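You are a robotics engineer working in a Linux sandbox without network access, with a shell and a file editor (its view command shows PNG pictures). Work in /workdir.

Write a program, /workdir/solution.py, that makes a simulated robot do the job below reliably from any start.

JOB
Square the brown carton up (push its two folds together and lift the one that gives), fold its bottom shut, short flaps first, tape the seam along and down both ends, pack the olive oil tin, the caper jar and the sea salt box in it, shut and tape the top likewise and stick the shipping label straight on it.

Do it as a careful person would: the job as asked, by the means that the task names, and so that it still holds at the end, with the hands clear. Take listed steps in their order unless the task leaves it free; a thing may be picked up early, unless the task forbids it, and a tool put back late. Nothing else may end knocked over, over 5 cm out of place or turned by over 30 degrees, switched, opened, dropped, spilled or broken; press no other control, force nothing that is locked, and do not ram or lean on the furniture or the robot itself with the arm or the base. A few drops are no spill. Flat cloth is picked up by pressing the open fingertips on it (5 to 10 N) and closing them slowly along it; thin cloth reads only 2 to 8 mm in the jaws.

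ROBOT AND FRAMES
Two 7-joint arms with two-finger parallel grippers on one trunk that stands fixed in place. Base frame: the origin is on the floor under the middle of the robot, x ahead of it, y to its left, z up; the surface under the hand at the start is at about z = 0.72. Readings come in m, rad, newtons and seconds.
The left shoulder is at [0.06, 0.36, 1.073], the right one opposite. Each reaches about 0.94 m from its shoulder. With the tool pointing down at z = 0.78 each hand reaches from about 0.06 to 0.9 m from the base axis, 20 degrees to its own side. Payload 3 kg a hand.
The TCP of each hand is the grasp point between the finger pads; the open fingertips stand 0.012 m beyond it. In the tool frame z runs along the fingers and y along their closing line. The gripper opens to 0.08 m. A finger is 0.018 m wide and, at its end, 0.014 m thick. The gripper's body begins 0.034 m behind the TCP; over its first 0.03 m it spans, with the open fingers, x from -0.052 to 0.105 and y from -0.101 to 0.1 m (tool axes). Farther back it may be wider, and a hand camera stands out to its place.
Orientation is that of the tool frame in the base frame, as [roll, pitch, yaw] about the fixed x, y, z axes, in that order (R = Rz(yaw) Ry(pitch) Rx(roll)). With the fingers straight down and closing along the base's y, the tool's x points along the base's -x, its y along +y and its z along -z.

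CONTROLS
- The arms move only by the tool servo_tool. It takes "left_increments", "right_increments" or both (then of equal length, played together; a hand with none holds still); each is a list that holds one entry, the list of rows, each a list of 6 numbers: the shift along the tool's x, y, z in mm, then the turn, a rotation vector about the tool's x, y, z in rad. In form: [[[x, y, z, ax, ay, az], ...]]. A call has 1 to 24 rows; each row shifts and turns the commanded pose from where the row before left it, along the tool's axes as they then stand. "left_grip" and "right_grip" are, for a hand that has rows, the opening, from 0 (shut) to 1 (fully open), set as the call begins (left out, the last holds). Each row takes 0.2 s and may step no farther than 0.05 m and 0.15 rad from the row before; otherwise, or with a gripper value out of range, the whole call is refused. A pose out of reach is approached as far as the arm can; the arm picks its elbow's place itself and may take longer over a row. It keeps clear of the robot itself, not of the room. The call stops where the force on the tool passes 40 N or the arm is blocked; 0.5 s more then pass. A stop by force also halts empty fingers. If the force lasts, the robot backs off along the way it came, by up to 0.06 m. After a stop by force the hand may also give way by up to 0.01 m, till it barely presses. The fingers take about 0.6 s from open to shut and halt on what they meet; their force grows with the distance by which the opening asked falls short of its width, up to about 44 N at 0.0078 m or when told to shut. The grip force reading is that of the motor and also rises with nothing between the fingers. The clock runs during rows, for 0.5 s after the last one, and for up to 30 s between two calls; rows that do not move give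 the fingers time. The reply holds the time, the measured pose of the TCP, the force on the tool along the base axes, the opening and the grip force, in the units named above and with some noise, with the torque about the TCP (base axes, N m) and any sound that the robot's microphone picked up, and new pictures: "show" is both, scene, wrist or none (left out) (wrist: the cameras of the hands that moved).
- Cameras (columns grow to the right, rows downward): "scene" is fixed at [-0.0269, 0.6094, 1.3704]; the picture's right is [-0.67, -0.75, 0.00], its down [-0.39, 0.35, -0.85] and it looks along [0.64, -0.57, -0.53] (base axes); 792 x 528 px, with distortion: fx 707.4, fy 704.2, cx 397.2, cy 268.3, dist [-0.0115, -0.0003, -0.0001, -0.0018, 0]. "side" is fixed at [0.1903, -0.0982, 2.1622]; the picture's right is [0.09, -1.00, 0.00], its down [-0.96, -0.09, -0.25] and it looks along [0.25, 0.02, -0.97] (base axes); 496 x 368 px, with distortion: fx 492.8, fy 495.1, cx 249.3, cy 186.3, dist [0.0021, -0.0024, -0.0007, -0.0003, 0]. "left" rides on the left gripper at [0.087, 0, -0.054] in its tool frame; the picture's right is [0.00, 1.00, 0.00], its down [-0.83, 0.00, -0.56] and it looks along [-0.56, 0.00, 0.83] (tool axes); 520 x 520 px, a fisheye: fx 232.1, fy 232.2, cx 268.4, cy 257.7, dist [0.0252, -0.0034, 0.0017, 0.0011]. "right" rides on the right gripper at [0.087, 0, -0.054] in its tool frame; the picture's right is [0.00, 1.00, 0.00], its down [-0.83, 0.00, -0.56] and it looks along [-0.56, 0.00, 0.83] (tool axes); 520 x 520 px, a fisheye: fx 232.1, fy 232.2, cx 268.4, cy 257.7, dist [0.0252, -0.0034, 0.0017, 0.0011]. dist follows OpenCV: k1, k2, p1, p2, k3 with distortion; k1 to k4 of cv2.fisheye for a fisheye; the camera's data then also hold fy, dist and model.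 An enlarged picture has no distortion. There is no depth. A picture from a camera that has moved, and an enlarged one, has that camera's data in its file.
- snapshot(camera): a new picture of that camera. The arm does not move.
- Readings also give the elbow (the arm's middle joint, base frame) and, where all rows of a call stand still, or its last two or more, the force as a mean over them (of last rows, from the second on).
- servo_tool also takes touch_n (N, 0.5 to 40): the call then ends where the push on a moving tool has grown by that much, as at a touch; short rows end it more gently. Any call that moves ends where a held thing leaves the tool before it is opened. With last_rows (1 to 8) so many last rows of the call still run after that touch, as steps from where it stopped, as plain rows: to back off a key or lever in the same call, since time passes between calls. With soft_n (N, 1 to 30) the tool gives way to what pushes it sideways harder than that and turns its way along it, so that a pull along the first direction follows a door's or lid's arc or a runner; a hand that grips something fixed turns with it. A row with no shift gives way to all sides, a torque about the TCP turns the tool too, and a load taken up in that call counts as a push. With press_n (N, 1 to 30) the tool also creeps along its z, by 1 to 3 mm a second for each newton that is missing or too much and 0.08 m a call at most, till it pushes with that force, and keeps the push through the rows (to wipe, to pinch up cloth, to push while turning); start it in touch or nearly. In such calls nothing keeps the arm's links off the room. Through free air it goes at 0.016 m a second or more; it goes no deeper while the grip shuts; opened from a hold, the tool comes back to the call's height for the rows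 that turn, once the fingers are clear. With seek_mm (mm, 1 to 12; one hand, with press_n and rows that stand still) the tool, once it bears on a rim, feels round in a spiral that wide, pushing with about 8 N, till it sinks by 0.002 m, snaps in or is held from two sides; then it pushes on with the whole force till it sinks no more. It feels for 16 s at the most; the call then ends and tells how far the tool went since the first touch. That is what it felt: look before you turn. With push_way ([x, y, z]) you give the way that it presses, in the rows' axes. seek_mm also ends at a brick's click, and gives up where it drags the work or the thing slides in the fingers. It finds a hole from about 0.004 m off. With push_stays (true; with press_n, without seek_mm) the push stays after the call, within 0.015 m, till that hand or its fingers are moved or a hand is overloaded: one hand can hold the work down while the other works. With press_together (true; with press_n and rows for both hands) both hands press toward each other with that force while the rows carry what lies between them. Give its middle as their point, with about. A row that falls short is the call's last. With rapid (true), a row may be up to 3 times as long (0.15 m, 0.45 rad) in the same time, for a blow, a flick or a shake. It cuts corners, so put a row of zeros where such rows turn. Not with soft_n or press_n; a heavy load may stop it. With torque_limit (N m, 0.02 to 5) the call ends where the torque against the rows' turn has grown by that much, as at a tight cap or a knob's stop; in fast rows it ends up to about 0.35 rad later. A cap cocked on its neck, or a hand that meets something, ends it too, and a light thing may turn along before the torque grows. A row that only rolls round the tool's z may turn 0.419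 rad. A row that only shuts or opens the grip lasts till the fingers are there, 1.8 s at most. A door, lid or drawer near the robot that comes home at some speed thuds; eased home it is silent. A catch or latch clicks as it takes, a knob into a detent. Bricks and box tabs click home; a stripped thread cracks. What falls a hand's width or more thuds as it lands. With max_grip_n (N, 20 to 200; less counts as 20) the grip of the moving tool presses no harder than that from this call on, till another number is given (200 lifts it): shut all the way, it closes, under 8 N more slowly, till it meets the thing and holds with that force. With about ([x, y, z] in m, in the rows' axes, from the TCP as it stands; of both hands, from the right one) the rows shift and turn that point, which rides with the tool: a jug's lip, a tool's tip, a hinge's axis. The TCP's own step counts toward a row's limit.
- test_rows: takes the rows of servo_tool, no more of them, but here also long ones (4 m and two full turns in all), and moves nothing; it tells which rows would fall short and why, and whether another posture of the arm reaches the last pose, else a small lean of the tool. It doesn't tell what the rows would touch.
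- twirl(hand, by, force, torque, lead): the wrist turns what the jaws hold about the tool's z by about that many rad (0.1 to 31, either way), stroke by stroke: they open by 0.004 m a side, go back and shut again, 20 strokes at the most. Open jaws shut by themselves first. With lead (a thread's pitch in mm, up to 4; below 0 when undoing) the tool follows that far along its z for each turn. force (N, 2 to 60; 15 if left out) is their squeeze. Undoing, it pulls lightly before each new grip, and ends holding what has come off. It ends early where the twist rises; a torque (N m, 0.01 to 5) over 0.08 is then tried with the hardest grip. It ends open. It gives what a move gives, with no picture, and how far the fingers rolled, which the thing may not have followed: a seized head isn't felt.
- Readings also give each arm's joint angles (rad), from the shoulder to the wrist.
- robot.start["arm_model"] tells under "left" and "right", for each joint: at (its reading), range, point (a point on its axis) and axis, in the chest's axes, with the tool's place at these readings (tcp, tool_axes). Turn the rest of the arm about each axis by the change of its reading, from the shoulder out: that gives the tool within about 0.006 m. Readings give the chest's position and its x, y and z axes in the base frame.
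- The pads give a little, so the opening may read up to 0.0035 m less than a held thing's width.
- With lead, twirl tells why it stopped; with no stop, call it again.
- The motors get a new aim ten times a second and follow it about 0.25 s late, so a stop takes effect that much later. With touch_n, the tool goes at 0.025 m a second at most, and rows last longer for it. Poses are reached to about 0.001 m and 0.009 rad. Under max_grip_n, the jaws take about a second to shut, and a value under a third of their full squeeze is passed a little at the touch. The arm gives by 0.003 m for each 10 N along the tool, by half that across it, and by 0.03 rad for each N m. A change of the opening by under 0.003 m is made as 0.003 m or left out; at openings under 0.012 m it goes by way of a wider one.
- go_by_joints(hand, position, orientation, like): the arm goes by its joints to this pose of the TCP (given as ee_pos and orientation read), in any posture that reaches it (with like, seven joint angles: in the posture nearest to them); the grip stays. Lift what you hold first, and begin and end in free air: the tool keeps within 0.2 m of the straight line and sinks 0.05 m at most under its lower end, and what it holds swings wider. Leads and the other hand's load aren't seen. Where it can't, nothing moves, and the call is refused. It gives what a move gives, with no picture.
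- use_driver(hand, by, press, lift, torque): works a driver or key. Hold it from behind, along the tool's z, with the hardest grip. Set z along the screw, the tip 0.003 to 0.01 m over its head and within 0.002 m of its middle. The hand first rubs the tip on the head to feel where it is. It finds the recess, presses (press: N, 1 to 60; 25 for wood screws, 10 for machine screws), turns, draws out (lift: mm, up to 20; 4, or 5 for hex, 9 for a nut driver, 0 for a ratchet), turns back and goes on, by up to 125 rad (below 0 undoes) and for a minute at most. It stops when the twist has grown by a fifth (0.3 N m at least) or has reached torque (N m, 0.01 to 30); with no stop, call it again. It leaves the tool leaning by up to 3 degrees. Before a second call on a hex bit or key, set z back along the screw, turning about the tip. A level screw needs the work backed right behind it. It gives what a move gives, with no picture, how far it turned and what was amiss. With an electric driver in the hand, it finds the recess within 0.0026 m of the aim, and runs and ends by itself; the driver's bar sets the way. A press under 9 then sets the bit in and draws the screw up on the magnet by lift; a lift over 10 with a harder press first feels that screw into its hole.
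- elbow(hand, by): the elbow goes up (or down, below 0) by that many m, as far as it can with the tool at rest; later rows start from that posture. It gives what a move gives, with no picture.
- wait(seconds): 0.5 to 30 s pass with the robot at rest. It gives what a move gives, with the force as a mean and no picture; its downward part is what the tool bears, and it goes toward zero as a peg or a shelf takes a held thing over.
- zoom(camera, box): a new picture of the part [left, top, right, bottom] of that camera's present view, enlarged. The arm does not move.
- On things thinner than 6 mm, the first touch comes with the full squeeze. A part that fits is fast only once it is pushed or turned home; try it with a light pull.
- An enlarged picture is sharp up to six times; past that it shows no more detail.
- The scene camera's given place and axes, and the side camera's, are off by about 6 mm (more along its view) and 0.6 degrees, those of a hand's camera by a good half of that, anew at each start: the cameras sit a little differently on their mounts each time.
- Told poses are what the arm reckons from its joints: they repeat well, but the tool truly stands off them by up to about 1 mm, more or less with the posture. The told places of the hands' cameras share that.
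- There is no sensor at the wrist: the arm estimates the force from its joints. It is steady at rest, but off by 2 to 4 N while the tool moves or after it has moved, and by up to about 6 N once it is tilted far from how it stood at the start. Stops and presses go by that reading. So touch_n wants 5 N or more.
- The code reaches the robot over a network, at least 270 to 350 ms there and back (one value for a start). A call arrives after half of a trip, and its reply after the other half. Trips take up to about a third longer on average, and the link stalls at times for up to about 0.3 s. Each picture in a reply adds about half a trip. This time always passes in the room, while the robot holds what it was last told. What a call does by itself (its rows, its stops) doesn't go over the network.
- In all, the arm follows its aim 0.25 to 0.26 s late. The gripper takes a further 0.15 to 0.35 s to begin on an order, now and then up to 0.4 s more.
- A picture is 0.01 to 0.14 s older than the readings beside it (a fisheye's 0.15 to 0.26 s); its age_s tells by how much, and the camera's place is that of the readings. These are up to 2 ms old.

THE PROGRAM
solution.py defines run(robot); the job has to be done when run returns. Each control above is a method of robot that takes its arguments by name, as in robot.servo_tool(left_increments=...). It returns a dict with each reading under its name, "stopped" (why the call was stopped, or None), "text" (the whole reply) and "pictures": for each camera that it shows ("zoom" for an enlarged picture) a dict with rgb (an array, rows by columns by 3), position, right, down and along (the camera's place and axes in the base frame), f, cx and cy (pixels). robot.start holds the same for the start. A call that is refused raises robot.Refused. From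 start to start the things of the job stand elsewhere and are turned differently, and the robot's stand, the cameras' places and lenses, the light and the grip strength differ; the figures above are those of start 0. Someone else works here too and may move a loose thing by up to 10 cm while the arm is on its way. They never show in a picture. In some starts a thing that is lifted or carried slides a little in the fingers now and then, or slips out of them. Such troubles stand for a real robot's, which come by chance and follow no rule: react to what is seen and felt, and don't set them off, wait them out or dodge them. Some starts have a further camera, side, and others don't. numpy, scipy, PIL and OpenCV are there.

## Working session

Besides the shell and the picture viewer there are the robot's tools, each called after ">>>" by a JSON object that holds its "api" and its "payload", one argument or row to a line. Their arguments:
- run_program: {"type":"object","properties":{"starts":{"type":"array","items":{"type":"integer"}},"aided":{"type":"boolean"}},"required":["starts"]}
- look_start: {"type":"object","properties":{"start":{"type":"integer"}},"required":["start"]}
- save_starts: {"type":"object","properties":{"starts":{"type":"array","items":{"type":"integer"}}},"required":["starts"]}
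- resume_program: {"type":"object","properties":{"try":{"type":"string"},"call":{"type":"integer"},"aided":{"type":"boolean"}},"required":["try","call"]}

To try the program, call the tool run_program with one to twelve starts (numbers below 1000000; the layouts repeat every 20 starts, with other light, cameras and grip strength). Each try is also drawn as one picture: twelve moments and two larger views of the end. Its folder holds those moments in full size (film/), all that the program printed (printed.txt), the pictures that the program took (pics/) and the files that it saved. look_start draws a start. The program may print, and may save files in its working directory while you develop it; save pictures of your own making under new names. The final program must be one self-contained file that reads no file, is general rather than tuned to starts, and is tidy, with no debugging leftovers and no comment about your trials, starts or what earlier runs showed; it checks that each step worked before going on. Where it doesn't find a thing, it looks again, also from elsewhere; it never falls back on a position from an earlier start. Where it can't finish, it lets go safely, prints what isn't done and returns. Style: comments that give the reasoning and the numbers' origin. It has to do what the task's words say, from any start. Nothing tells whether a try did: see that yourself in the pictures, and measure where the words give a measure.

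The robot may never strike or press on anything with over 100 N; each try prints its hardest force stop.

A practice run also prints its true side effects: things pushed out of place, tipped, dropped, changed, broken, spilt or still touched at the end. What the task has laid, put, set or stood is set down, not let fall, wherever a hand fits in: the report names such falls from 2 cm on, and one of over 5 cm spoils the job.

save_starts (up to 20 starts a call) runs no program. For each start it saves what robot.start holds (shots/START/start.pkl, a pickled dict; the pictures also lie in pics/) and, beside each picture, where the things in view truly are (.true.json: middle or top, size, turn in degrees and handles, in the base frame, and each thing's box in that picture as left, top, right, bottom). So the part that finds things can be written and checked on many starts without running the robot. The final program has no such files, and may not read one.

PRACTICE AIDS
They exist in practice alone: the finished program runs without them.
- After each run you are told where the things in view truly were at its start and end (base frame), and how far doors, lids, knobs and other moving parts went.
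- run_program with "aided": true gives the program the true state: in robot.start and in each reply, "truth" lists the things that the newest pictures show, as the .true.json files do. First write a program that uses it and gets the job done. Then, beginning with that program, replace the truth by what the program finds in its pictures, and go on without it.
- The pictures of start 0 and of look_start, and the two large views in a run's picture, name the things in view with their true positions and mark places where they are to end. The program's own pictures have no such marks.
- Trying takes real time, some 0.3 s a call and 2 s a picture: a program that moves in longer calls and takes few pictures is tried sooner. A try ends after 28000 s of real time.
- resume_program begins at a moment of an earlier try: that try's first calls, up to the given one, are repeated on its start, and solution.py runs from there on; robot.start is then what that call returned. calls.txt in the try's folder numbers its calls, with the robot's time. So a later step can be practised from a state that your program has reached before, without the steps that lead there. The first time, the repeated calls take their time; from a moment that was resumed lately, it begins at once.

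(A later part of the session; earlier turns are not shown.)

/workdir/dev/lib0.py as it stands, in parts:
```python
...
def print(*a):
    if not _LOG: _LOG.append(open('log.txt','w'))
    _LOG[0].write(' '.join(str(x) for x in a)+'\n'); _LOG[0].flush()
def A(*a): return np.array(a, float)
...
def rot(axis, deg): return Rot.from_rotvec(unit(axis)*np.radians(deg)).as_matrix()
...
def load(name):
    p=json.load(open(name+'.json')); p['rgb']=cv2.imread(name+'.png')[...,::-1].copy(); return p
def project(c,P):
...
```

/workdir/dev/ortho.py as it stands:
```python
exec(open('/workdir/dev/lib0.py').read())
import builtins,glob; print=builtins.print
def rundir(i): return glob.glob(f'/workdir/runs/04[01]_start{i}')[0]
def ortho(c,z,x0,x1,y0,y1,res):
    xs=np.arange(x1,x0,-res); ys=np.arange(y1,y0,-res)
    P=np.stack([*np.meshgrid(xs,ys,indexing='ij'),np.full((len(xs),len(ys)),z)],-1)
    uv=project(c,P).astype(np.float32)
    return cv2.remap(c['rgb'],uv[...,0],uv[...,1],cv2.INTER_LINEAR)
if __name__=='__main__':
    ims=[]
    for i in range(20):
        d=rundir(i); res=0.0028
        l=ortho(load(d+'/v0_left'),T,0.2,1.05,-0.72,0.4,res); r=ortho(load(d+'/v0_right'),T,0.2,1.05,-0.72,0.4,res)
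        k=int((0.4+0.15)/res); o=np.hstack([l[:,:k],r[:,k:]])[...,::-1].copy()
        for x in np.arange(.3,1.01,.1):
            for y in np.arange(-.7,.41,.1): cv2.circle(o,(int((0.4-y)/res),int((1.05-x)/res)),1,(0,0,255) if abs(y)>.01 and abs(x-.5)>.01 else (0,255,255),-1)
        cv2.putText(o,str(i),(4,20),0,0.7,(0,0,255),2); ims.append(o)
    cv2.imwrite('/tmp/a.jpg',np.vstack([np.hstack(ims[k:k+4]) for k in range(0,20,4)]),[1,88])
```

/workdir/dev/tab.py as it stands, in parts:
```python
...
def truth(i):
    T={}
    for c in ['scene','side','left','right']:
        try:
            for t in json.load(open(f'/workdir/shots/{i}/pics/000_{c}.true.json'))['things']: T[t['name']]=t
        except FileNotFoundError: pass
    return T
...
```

View /tmp/a.jpg

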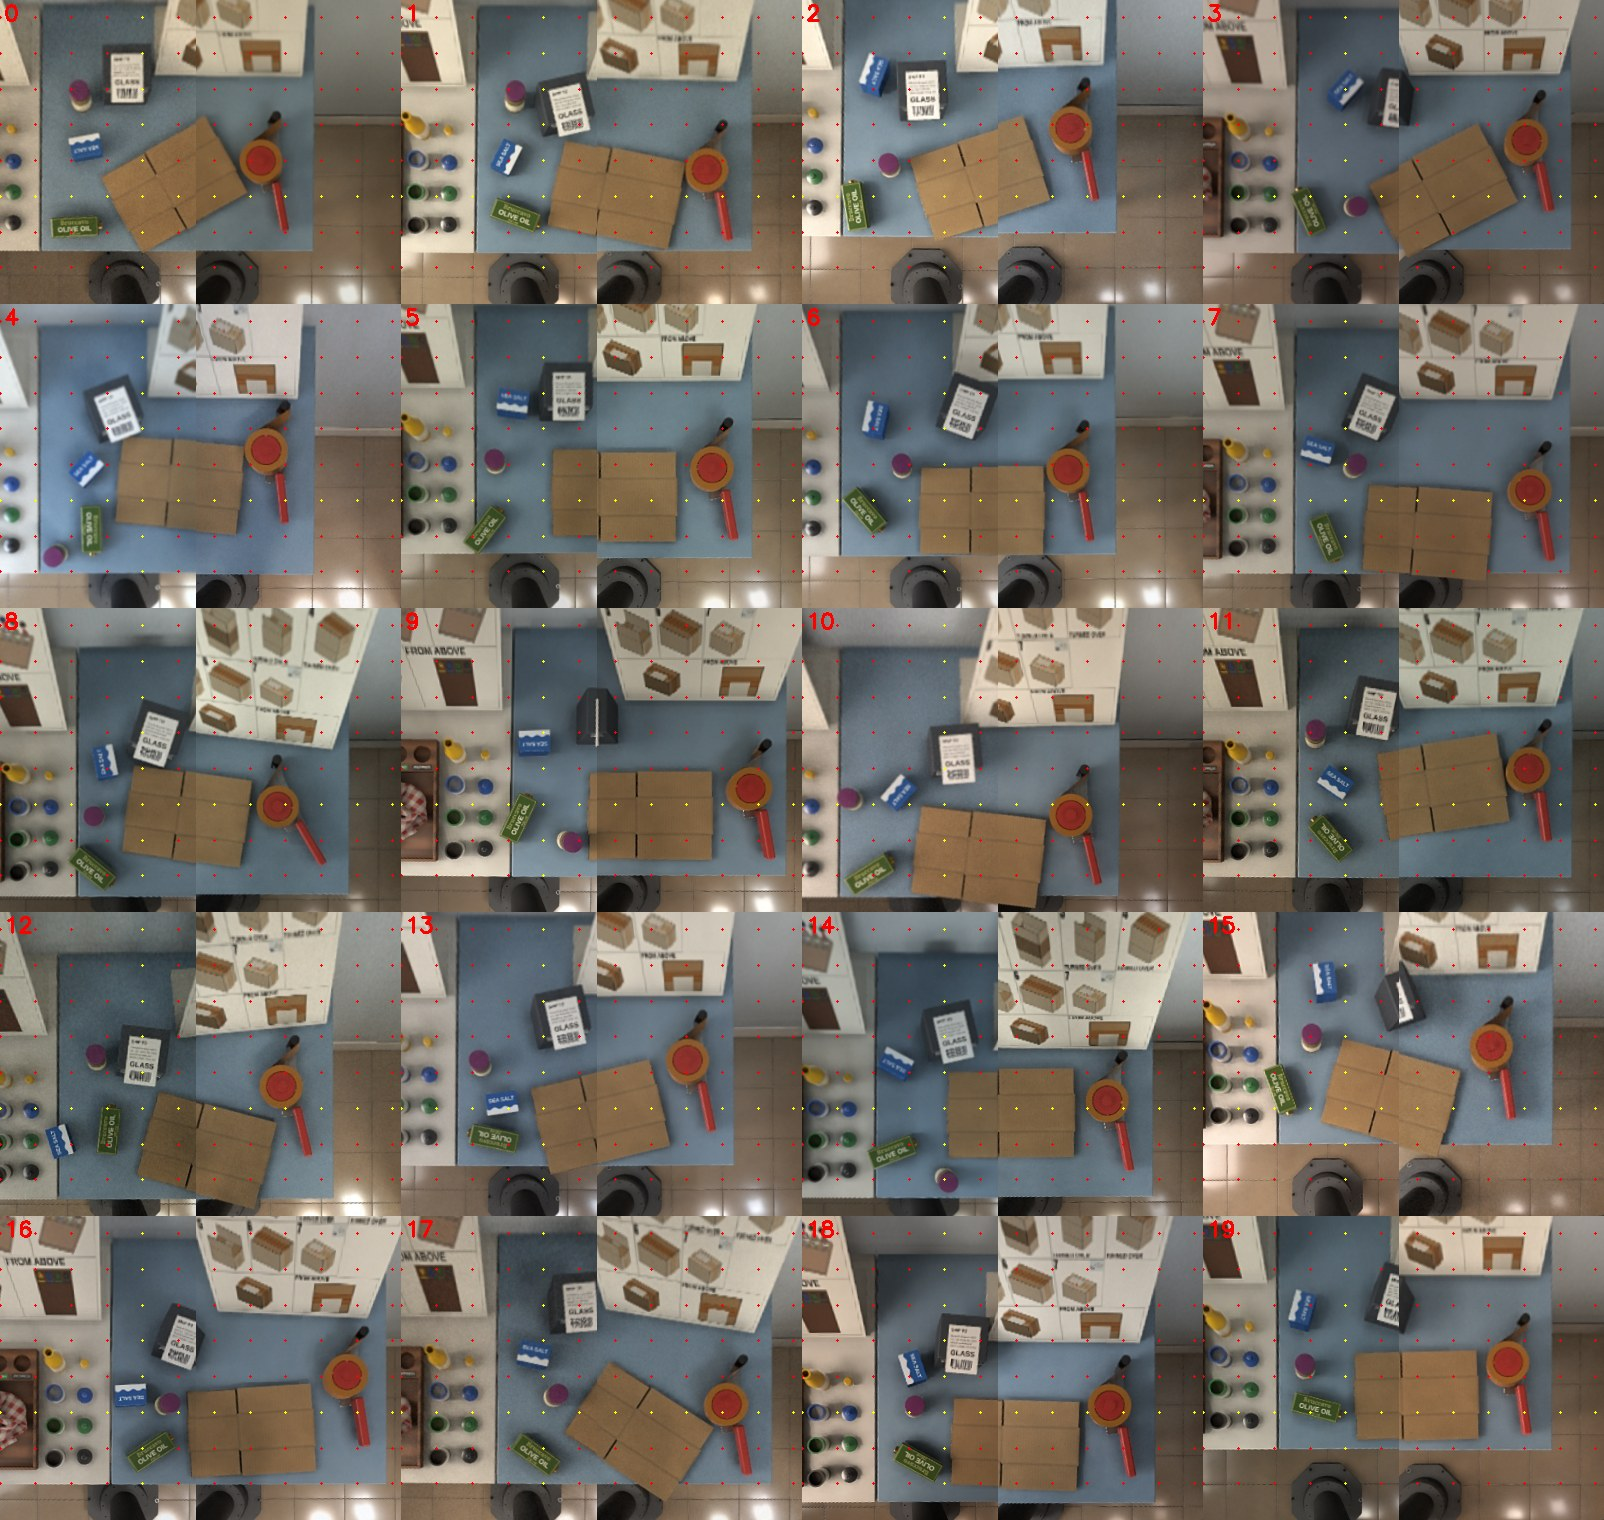

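View /workdir/start0/pics/000_scene.png

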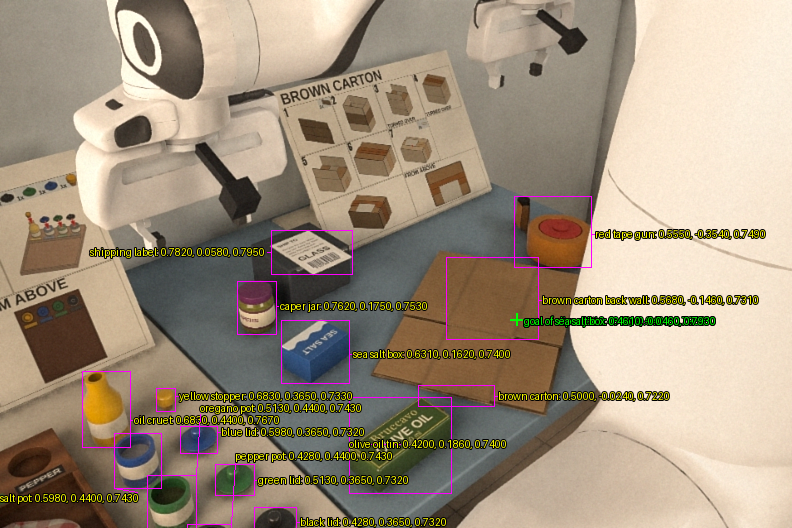

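```bash
cd /workdir/runs; for r in 012 014 024 042 045 052 053 055 059; do echo $r $(ls ${r}_start5/*.png | xargs -n1 basename | tr '\n' ' '); done; ls 055_start5 055_start5/pics | head -60 | tr '\n' ' '; cat 040_start0/v0_left.json; python3 -c "
import json
for t in json.load(open('/workdir/runs/040_start0/truth.json')).values(): print(t)" | cut -c1-330
```

```text
012 a062_scene.png a122_scene.png b062_scene.png c_right.png c_scene.png d121_right.png d121_scene.png e121_right.png e121_scene.png f150_right.png f150_scene.png film.png g172_right.png g172_scene.png
014 a_left.png a_scene.png b_scene.png c_scene.png d_scene.png e_scene.png f_scene.png film.png g_scene.png
024 a0_left.png a0_scene.png a1_left.png a1_scene.png a2_left.png a2_scene.png a3_left.png a3_scene.png b_left.png b_scene.png d015_scene.png d040_scene.png film.png
042 a_left.png a_scene.png b_left.png b_scene.png film.png z_scene.png
045 a0.png film.png
052 a_left.png a_scene.png b_left.png b_scene.png c_left.png c_scene.png d_left.png d_right.png d_scene.png film.png sq_scene.png tip2_left.png tip2_scene.png tip_left.png
053 film.png p70_left.png p84_left.png p98_left.png sq_scene.png tip2_left.png tip2_scene.png tip_left.png u_left.png u_scene.png
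055 film.png o_scene.png p16_left.png p30_left.png p44_left.png t_left.png t_scene.png u_left.png u_scene.png v_left.png v_scene.png w_left.png w_right.png w_scene.png x_left.png x_right.png x_scene.png
059 bl.png br.png cl.png cr.png d0l.png d0r.png d1l.png d1r.png d2l.png d2r.png el.png er.png film.png fl.png fr.png gl.png gr.png hl.png hr.png
055_start5: calls.txt film film.png log.txt o_scene.json o_scene.png p16_left.json p16_left.png p30_left.json p30_left.png p44_left.json p44_left.png pics printed.txt q.txt solution.py t_left.json t_left.png t_scene.json t_scene.png u_left.json u_left.png u_scene.json u_scene.png v_left.json v_left.png v_scene.json v_scene.png w_left.json w_left.png w_right.json w_right.png w_scene.json w_scene.png x_left.json x_left.png x_right.json x_right.png x_scene.json x_scene.png  055_start5/pics: 228_scene.json 228_scene.png 229_left.json 229_left.png 237_left.json 237_left.png 238_scene.json 238_scene.png 244_left.json 244_left.png 252_left.json 252_left.png 253_scene.json 253_scene.png 259_left.json 259_left.png 267_left.json {"position": [0.464, 0.1004, 1.2538], "right": [0.0014, 1.0, -0.0004], "down": [0.8272, -0.0009, 0.5619], "along": [0.5619, -0.0011, -0.8272], "f": 232.1, "cx": 268.4, "cy": 257.7, "fy": 232.2, "dist": [0.0252, -0.0034, 0.0017, 0.0011], "model": "fisheye", "age_s": 0.195}{'name': 'brown carton', 'centre': [0.5, -0.024, 0.722], 'size': [0.21, 0.101, 0.004], 'yaw': -61.0, 'tilt': 0, 'foot_top_z': [0.72, 0.723]}
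{'name': 'olive oil tin', 'centre': [0.42, 0.186, 0.74], 'size': [0.133, 0.054, 0.04], 'yaw': -87.0, 'tilt': 0, 'foot_top_z': [0.72, 0.76]}
{'name': 'brown carton inside', 'top': [0.461, -0.046, 0.793], 'size': [0.198, 0.128], 'yaw': -61.0}
{'name': 'caper jar', 'centre': [0.762, 0.175, 0.753], 'size': [0.052, 0.052, 0.065], 'yaw': -163.0, 'tilt': 0, 'foot_top_z': [0.72, 0.785]}
{'name': 'sea salt box', 'centre': [0.631, 0.162, 0.74], 'size': [0.08, 0.054, 0.04], 'yaw': 100.0, 'tilt': 0, 'foot_top_z': [0.72, 0.76]}
{'name': 'shipping label', 'centre': [0.782, 0.058, 0.795], 'size': [0.076, 0.114, 0.0], 'yaw': -89.0, 'tilt': 0, 'foot_top_z': [0.794, 0.796]}
{'name': 'blue lid', 'centre': [0.598, 0.365, 0.732], 'size': [0.044, 0.044, 0.025], 'yaw': -90.0, 'tilt': 0, 'foot_top_z': [0.72, 0.745]}
{'name': 'green lid', 'centre': [0.513, 0.365, 0.732], 'size': [0.044, 0.044, 0.025], 'yaw': -90.0, 'tilt': 0, 'foot_top_z': [0.72, 0.745]}
{'name': 'salt pot', 'centre': [0.598, 0.44, 0.743], 'size': [0.044, 0.044, 0.046], 'yaw': -90.0, 'tilt': 0, 'foot_top_z': [0.72, 0.766]}
{'name': 'oil cruet', 'centre': [0.683, 0.44, 0.767], 'size': [0.044, 0.044, 0.095], 'yaw': -90.0, 'tilt': 0, 'foot_top_z': [0.72, 0.815]}
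{'name': 'oregano pot', 'centre': [0.513, 0.44, 0.743], 'size': [0.044, 0.044, 0.046], 'yaw': -90.0, 'tilt': 0, 'foot_top_z': [0.72, 0.766]}
{'name': 'yellow stopper', 'centre': [0.683, 0.365, 0.733], 'size': [0.023, 0.023, 0.026], 'yaw': -90.0, 'tilt': 0, 'foot_top_z': [0.72, 0.746]}
{'name': 'red tape gun', 'centre': [0.555, -0.354, 0.749], 'size': [0.307, 0.125, 0.058], 'yaw': 11.0, 'tilt': 0, 'foot_top_z': [0.72, 0.778], 'handles': [[0.466, -0.389, 0.749]]}
{'name': 'black lid', 'centre': [0.428, 0.365, 0.732], 'size': [0.044, 0.044, 0.025], 'yaw': -90.0, 'tilt': 0, 'foot_top_z': [0.72, 0.745]}
{'name': 'pepper pot', 'centre': [0.428, 0.44, 0.743], 'size': [0.044, 0.044, 0.046], 'yaw': -90.0, 'tilt': 0, 'foot_top_z': [0.72, 0.766]}
{'name': 'brown carton back wall', 'centre': [0.568, -0.146, 0.731], 'moves': 'turns', 'axis': [-0.87, -0.49, 0.0], 'pivot': [0.62, -0.238, 0.729], 'now': 178.0, 'shut_open': [90.0, 0.0]}
{'name': 'brown carton left top flap', 'centre': [0.554, 0.047, 0.728], 'handles': [[0.578, 0.06, 0.728]], 'moves': 'turns', 'axis': [-0.49, 0.87, -0.03], 'pivot': [0.523, 0.029, 0.728], 'now': 0.0, 'shut_open': [90.0, 0.0]}
{'name': 'brown carton front top flap', 'centre': [0.575, 0.018, 0.722], 'handles': [[0.599, 0.031, 0.722]], 'moves': 'turns', 'axis': [0.49, -0.87, 0.0], 'pivot': [0.544, 0.0, 0.722], 'now': 0.0, 'shut_open': [90.0, 0.0]}
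{'name': 'brown carton back top flap', 'centre': [0.643, -0.104, 0.731], 'handles': [[0.667, -0.091, 0.731]], 'moves': 'turns', 'axis': [-0.49, 0.87, 0.0], 'pivot': [0.612, -0.122, 0.731], 'now': 0.0, 'shut_open': [90.0, 0.0]}
{'name': 'label feeder', 'centre': [0.808, 0.058, 0.757], 'size': [0.12, 0.118, 0.075], 'yaw': -89.0, 'tilt': 0, 'foot_top_z': [0.72, 0.795]}
{'name': 'brown carton left wall', 'centre': [0.482, 0.006, 0.728], 'moves': 'turns', 'axis': [-0.87, -0.49, 0.0], 'pivot': [0.517, -0.055, 0.729], 'now': 2.0, 'shut_open': [90.0, 0.0]}
{'name': 'brown carton back bottom flap', 'centre': [0.493, -0.189, 0.731], 'handles': [[0.486, -0.232, 0.731]], 'moves': 'turns', 'axis': [0.49, -0.87, 0.0], 'pivot': [0.524, -0.171, 0.731], 'now': 0.0, 'shut_open': [90.0, 0.0]}
{'name': 'brown carton left bottom flap', 'centre': [0.411, -0.034, 0.728], 'handles': [[0.398, -0.067, 0.729]], 'moves': 'turns', 'axis': [0.49, -0.87, 0.03], 'pivot': [0.442, -0.017, 0.728], 'now': 0.0, 'shut_open': [90.0, 0.0]}
{'name': 'brown carton front bottom flap', 'centre': [0.424, -0.067, 0.722], 'handles': [[0.384, -0.05, 0.722]], 'moves': 'turns', 'axis': [-0.49, 0.87, 0.0], 'pivot': [0.455, -0.049, 0.722], 'now': 0.0, 'shut_open': [90.0, 0.0]}
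```

```bash
cd /workdir/runs; python3 -c "
import cv2,numpy as np
fs='040_start0/v1_left 012_start5/c_right 014_start5/a_left 024_start5/a0_left 024_start5/b_left 042_start5/a_left 052_start5/tip_left 052_start5/d_left 055_start5/p44_left 055_start5/u_left 055_start5/v_left 055_start5/w_right'.split()
ims=[cv2.resize(cv2.imread(f+'.png'),(400,400),interpolation=cv2.INTER_AREA) for f in fs]
cv2.imwrite('/tmp/a.jpg',np.vstack([np.hstack(ims[k:k+4]) for k in (0,4,8)]),[1,90])
print(cv2.imread('045_start5/a0.png').shape)"; cat 045_start5/a0.json
```

```text
(520, 520, 3)
{"position": [0.245, -0.2612, 0.9169], "right": [0.0436, 0.9991, 0.003], "down": [0.4269, -0.0214, 0.904], "along": [0.9033, -0.0381, -0.4274], "f": 364.9, "cx": 280.8, "cy": 254.1, "age_s": 0.228}
```

View /tmp/a.jpg

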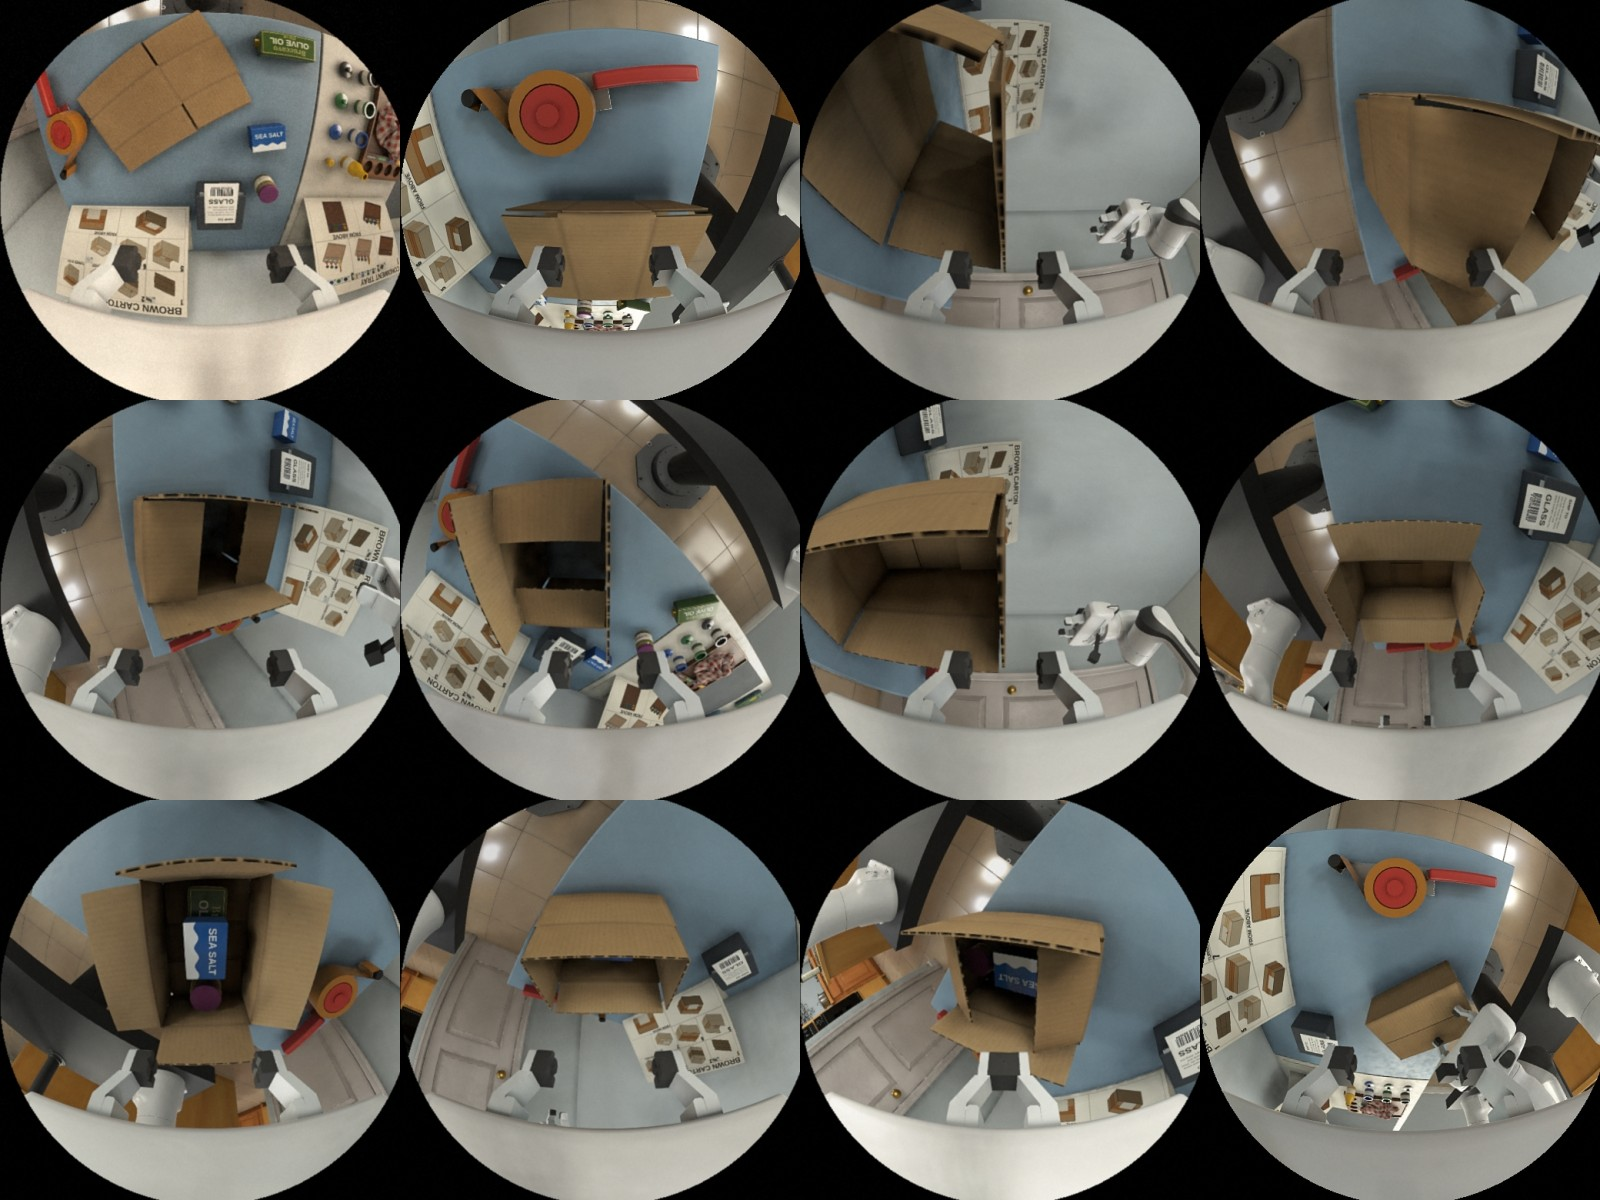

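```bash
mkdir -p /workdir/dev/src; cd /workdir/dev; cat > c1.py <<'EOF'
exec(open('/workdir/dev/ortho.py').read().split("if __name__")[0])
import collections
S=collections.defaultdict(set); C=collections.defaultdict(list)
for i in list(range(20))+[30]:
    d=rundir(i); t=json.load(open(d+'/truth.json'))
    for n in ('brown carton','olive oil tin','caper jar','sea salt box','shipping label','red tape gun','label feeder','carton leaflet'):
        if n in t: S[n].add((tuple(t[n]['size']),tuple(t[n]['foot_top_z']),t[n]['tilt']))
    for h in ('left','right'):
      for v in ('v0','v1'):
        c=load(f'{d}/{v}_{h}'); im=cv2.GaussianBlur(c['rgb'].astype(np.float32),(0,0),1.0)
        def at(n,dx,dy,z):
            if n not in t: return None
            p=np.array(t[n]['centre']); p=p+rot(Z,t[n]['yaw'])@A(dx,dy,0); p[2]=z; u,w=project(c,p)
            if not(30<u<490 and 20<w<330): return None
            return im[int(w),int(u)]
        ref=np.median(im[440:470,200:330].reshape(-1,3),0)
        tab=im[60:300,100:420].reshape(-1,3); tab=np.median(tab[(tab[:,2]>tab[:,0]*1.15)],0)
        for k,x in dict(hand=ref,table=tab,carton=at('brown carton',0.1,0.02,.73),jar=at('caper jar',0,0,.785),tin=at('olive oil tin',-0.052,0,.76),salt1=at('sea salt box',0.03,0.02,.76),salt2=at('sea salt box',0.03,-0.02,.76),
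            label=at('shipping label',0.033,0.0,.795),feeder=at('label feeder',0.05,0.04,.795),hub=at('red tape gun',0.04,0,.778),roll=at('red tape gun',0.04,0.052,.775)).items():
            if x is not None:
                x=x+3; C[k].append([np.log(x[0]/x[1]),np.log(x[2]/x[1]),x[1],np.log(x[0]/x[1]*tab[1]/tab[0]),np.log(x[2]/x[1]*tab[1]/tab[2]),x[1]/tab[1]])
for n in S: print(n,S[n])
for k,v in C.items():
    v=np.array(v); print(f'{k:7s}',len(v),' | '.join(' '.join(f'{x:.2f}' for x in np.percentile(v[:,j],[2,50,98])) for j in range(6)))
EOF
python3 c1.py; python3 -c "
import cv2,numpy as np
fs='040_start10/v0_left 040_start10/v0_right 041_start16/v1_left 040_start4/v1_right'.split()
ims=[cv2.imread('/workdir/runs/'+f+'.png') for f in fs]
cv2.imwrite('/tmp/a.jpg',np.vstack([np.hstack(ims[k:k+2]) for k in (0,2)]),[1,92])"
```

```text
brown carton {((0.21, 0.101, 0.004), (0.72, 0.723), 0)}
olive oil tin {((0.133, 0.054, 0.04), (0.72, 0.76), 0)}
caper jar {((0.052, 0.052, 0.065), (0.72, 0.785), 0)}
sea salt box {((0.08, 0.054, 0.04), (0.72, 0.76), 0)}
shipping label {((0.076, 0.114, 0.0), (0.794, 0.796), 0)}
red tape gun {((0.307, 0.125, 0.058), (0.72, 0.778), 0)}
label feeder {((0.12, 0.118, 0.075), (0.72, 0.795), 0)}
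carton leaflet {((0.42, 0.193, 0.265), (0.72, 0.985), 0)}
hand    84 -0.02 0.04 0.08 | -0.10 -0.05 0.01 | 139.99 173.49 230.98 | 0.16 0.18 0.20 | -0.17 -0.13 -0.12 | 1.36 1.72 2.22
table   84 -0.21 -0.13 -0.09 | 0.03 0.08 0.16 | 87.11 105.48 129.80 | 0.00 0.00 0.01 | -0.00 -0.00 -0.00 | 1.02 1.03 1.04
carton  84 0.17 0.24 0.29 | -0.44 -0.37 -0.28 | 82.63 98.59 128.15 | 0.35 0.38 0.40 | -0.50 -0.46 -0.43 | 0.85 0.98 1.15
jar     69 0.15 0.60 0.75 | 0.05 0.42 0.56 | 16.46 52.50 137.92 | 0.30 0.76 0.87 | -0.04 0.34 0.43 | 0.18 0.50 1.35
tin     55 -0.31 -0.17 0.03 | -0.83 -0.51 -0.00 | 3.29 89.56 208.71 | -0.13 -0.02 0.16 | -0.91 -0.65 -0.11 | 0.03 0.88 1.81
salt1   77 -0.67 -0.40 -0.02 | 0.08 0.40 0.55 | 66.71 85.05 151.88 | -0.52 -0.25 0.11 | -0.02 0.32 0.42 | 0.65 0.82 1.50
salt2   78 -0.12 -0.01 0.05 | -0.07 0.00 0.16 | 129.58 193.63 239.92 | 0.03 0.13 0.17 | -0.15 -0.09 0.05 | 1.31 1.91 2.33
label   84 -0.03 0.02 0.07 | -0.11 -0.05 0.02 | 108.16 180.94 234.66 | 0.14 0.17 0.18 | -0.18 -0.14 -0.11 | 1.09 1.82 2.23
feeder  84 -0.13 -0.03 0.03 | -0.04 0.02 0.12 | 48.25 59.86 79.96 | 0.08 0.11 0.15 | -0.12 -0.06 -0.03 | 0.51 0.58 0.80
hub     80 0.91 1.08 1.20 | -0.23 -0.15 -0.07 | 34.77 45.77 55.19 | 1.09 1.22 1.33 | -0.34 -0.23 -0.20 | 0.35 0.44 0.57
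roll    83 0.41 0.47 0.95 | -1.00 -0.75 -0.19 | 44.39 82.42 101.74 | 0.56 0.62 1.10 | -1.08 -0.84 -0.32 | 0.47 0.80 0.93
```

View /tmp/a.jpg

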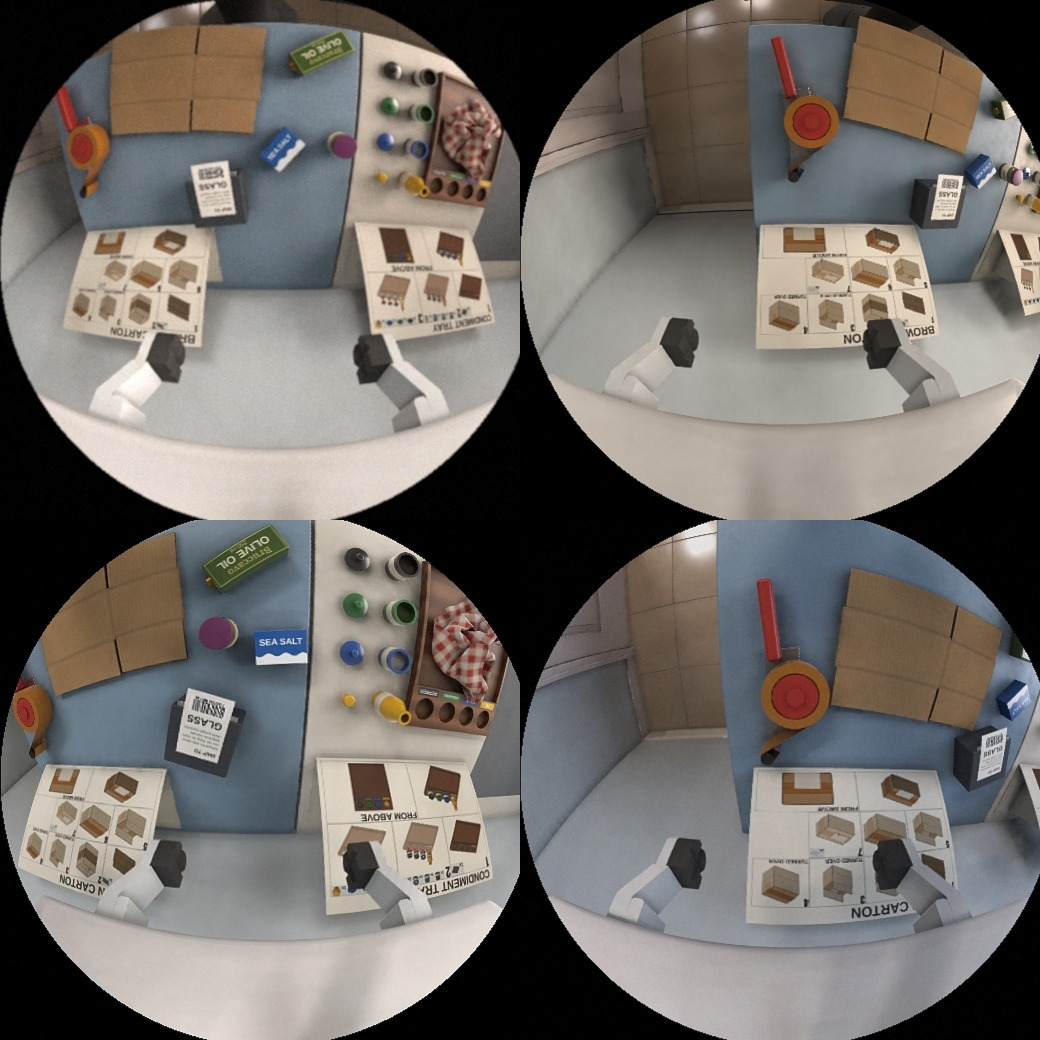

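```bash
cd /workdir/dev; cat > c2.py <<'EOF'
exec(open('/workdir/dev/ortho.py').read().split("if __name__")[0])
def avg(name,views,z,x0,x1,y0,y1,res,off=0):
    acc=[]
    for i in list(range(20))+[30]:
        d=rundir(i); t=json.load(open(d+'/truth.json'))[name]
        for v in views:
            c=load(f'{d}/{v}'); xs=np.arange(x0,x1,res); ys=np.arange(y1,y0,-res)
            P=np.stack([*np.meshgrid(xs,ys),np.zeros((len(ys),len(xs)))],-1)@rot(Z,t['yaw']).T+A(*(t['handles'][0] if off else t['centre'])[:2],z)
            uv=project(c,P).astype(np.float32); acc.append(cv2.remap(c['rgb'],uv[...,0],uv[...,1],cv2.INTER_LINEAR))
    o=np.median(acc,0).astype(np.uint8)[...,::-1].copy()
    for x in np.arange(np.ceil(x0/.02)*.02,x1,.02):
        for y in np.arange(np.ceil(y0/.02)*.02,y1,.02): cv2.circle(o,(round((x-x0)/res),round((y1-y)/res)),1,(0,255,255) if min(abs(x),abs(y))<1e-6 else (255,0,0),-1)
    return o
a=avg('brown carton',['v0_left','v0_right'],0.729,-.13,.27,-.14,.14,.0005)
b=avg('red tape gun',['v0_right','v1_right'],0.772,-.09,.31,-.06,.10,.0005,1)
c=[avg(n,['v0_left','v1_left'],z,-.1,.1,-.1,.1,.0005) for n,z in (('shipping label',.795),('olive oil tin',.76),('sea salt box',.76),('caper jar',.785))]
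L=np.vstack([a,b]); R=np.vstack([np.hstack(c[:2]),np.hstack(c[2:])]); R=np.pad(R,((0,L.shape[0]-R.shape[0]),(0,0),(0,0)))
cv2.imwrite('/tmp/a.jpg',np.hstack([L,R]),[1,92])
EOF
python3 c2.py
```

```text
(no output)
```

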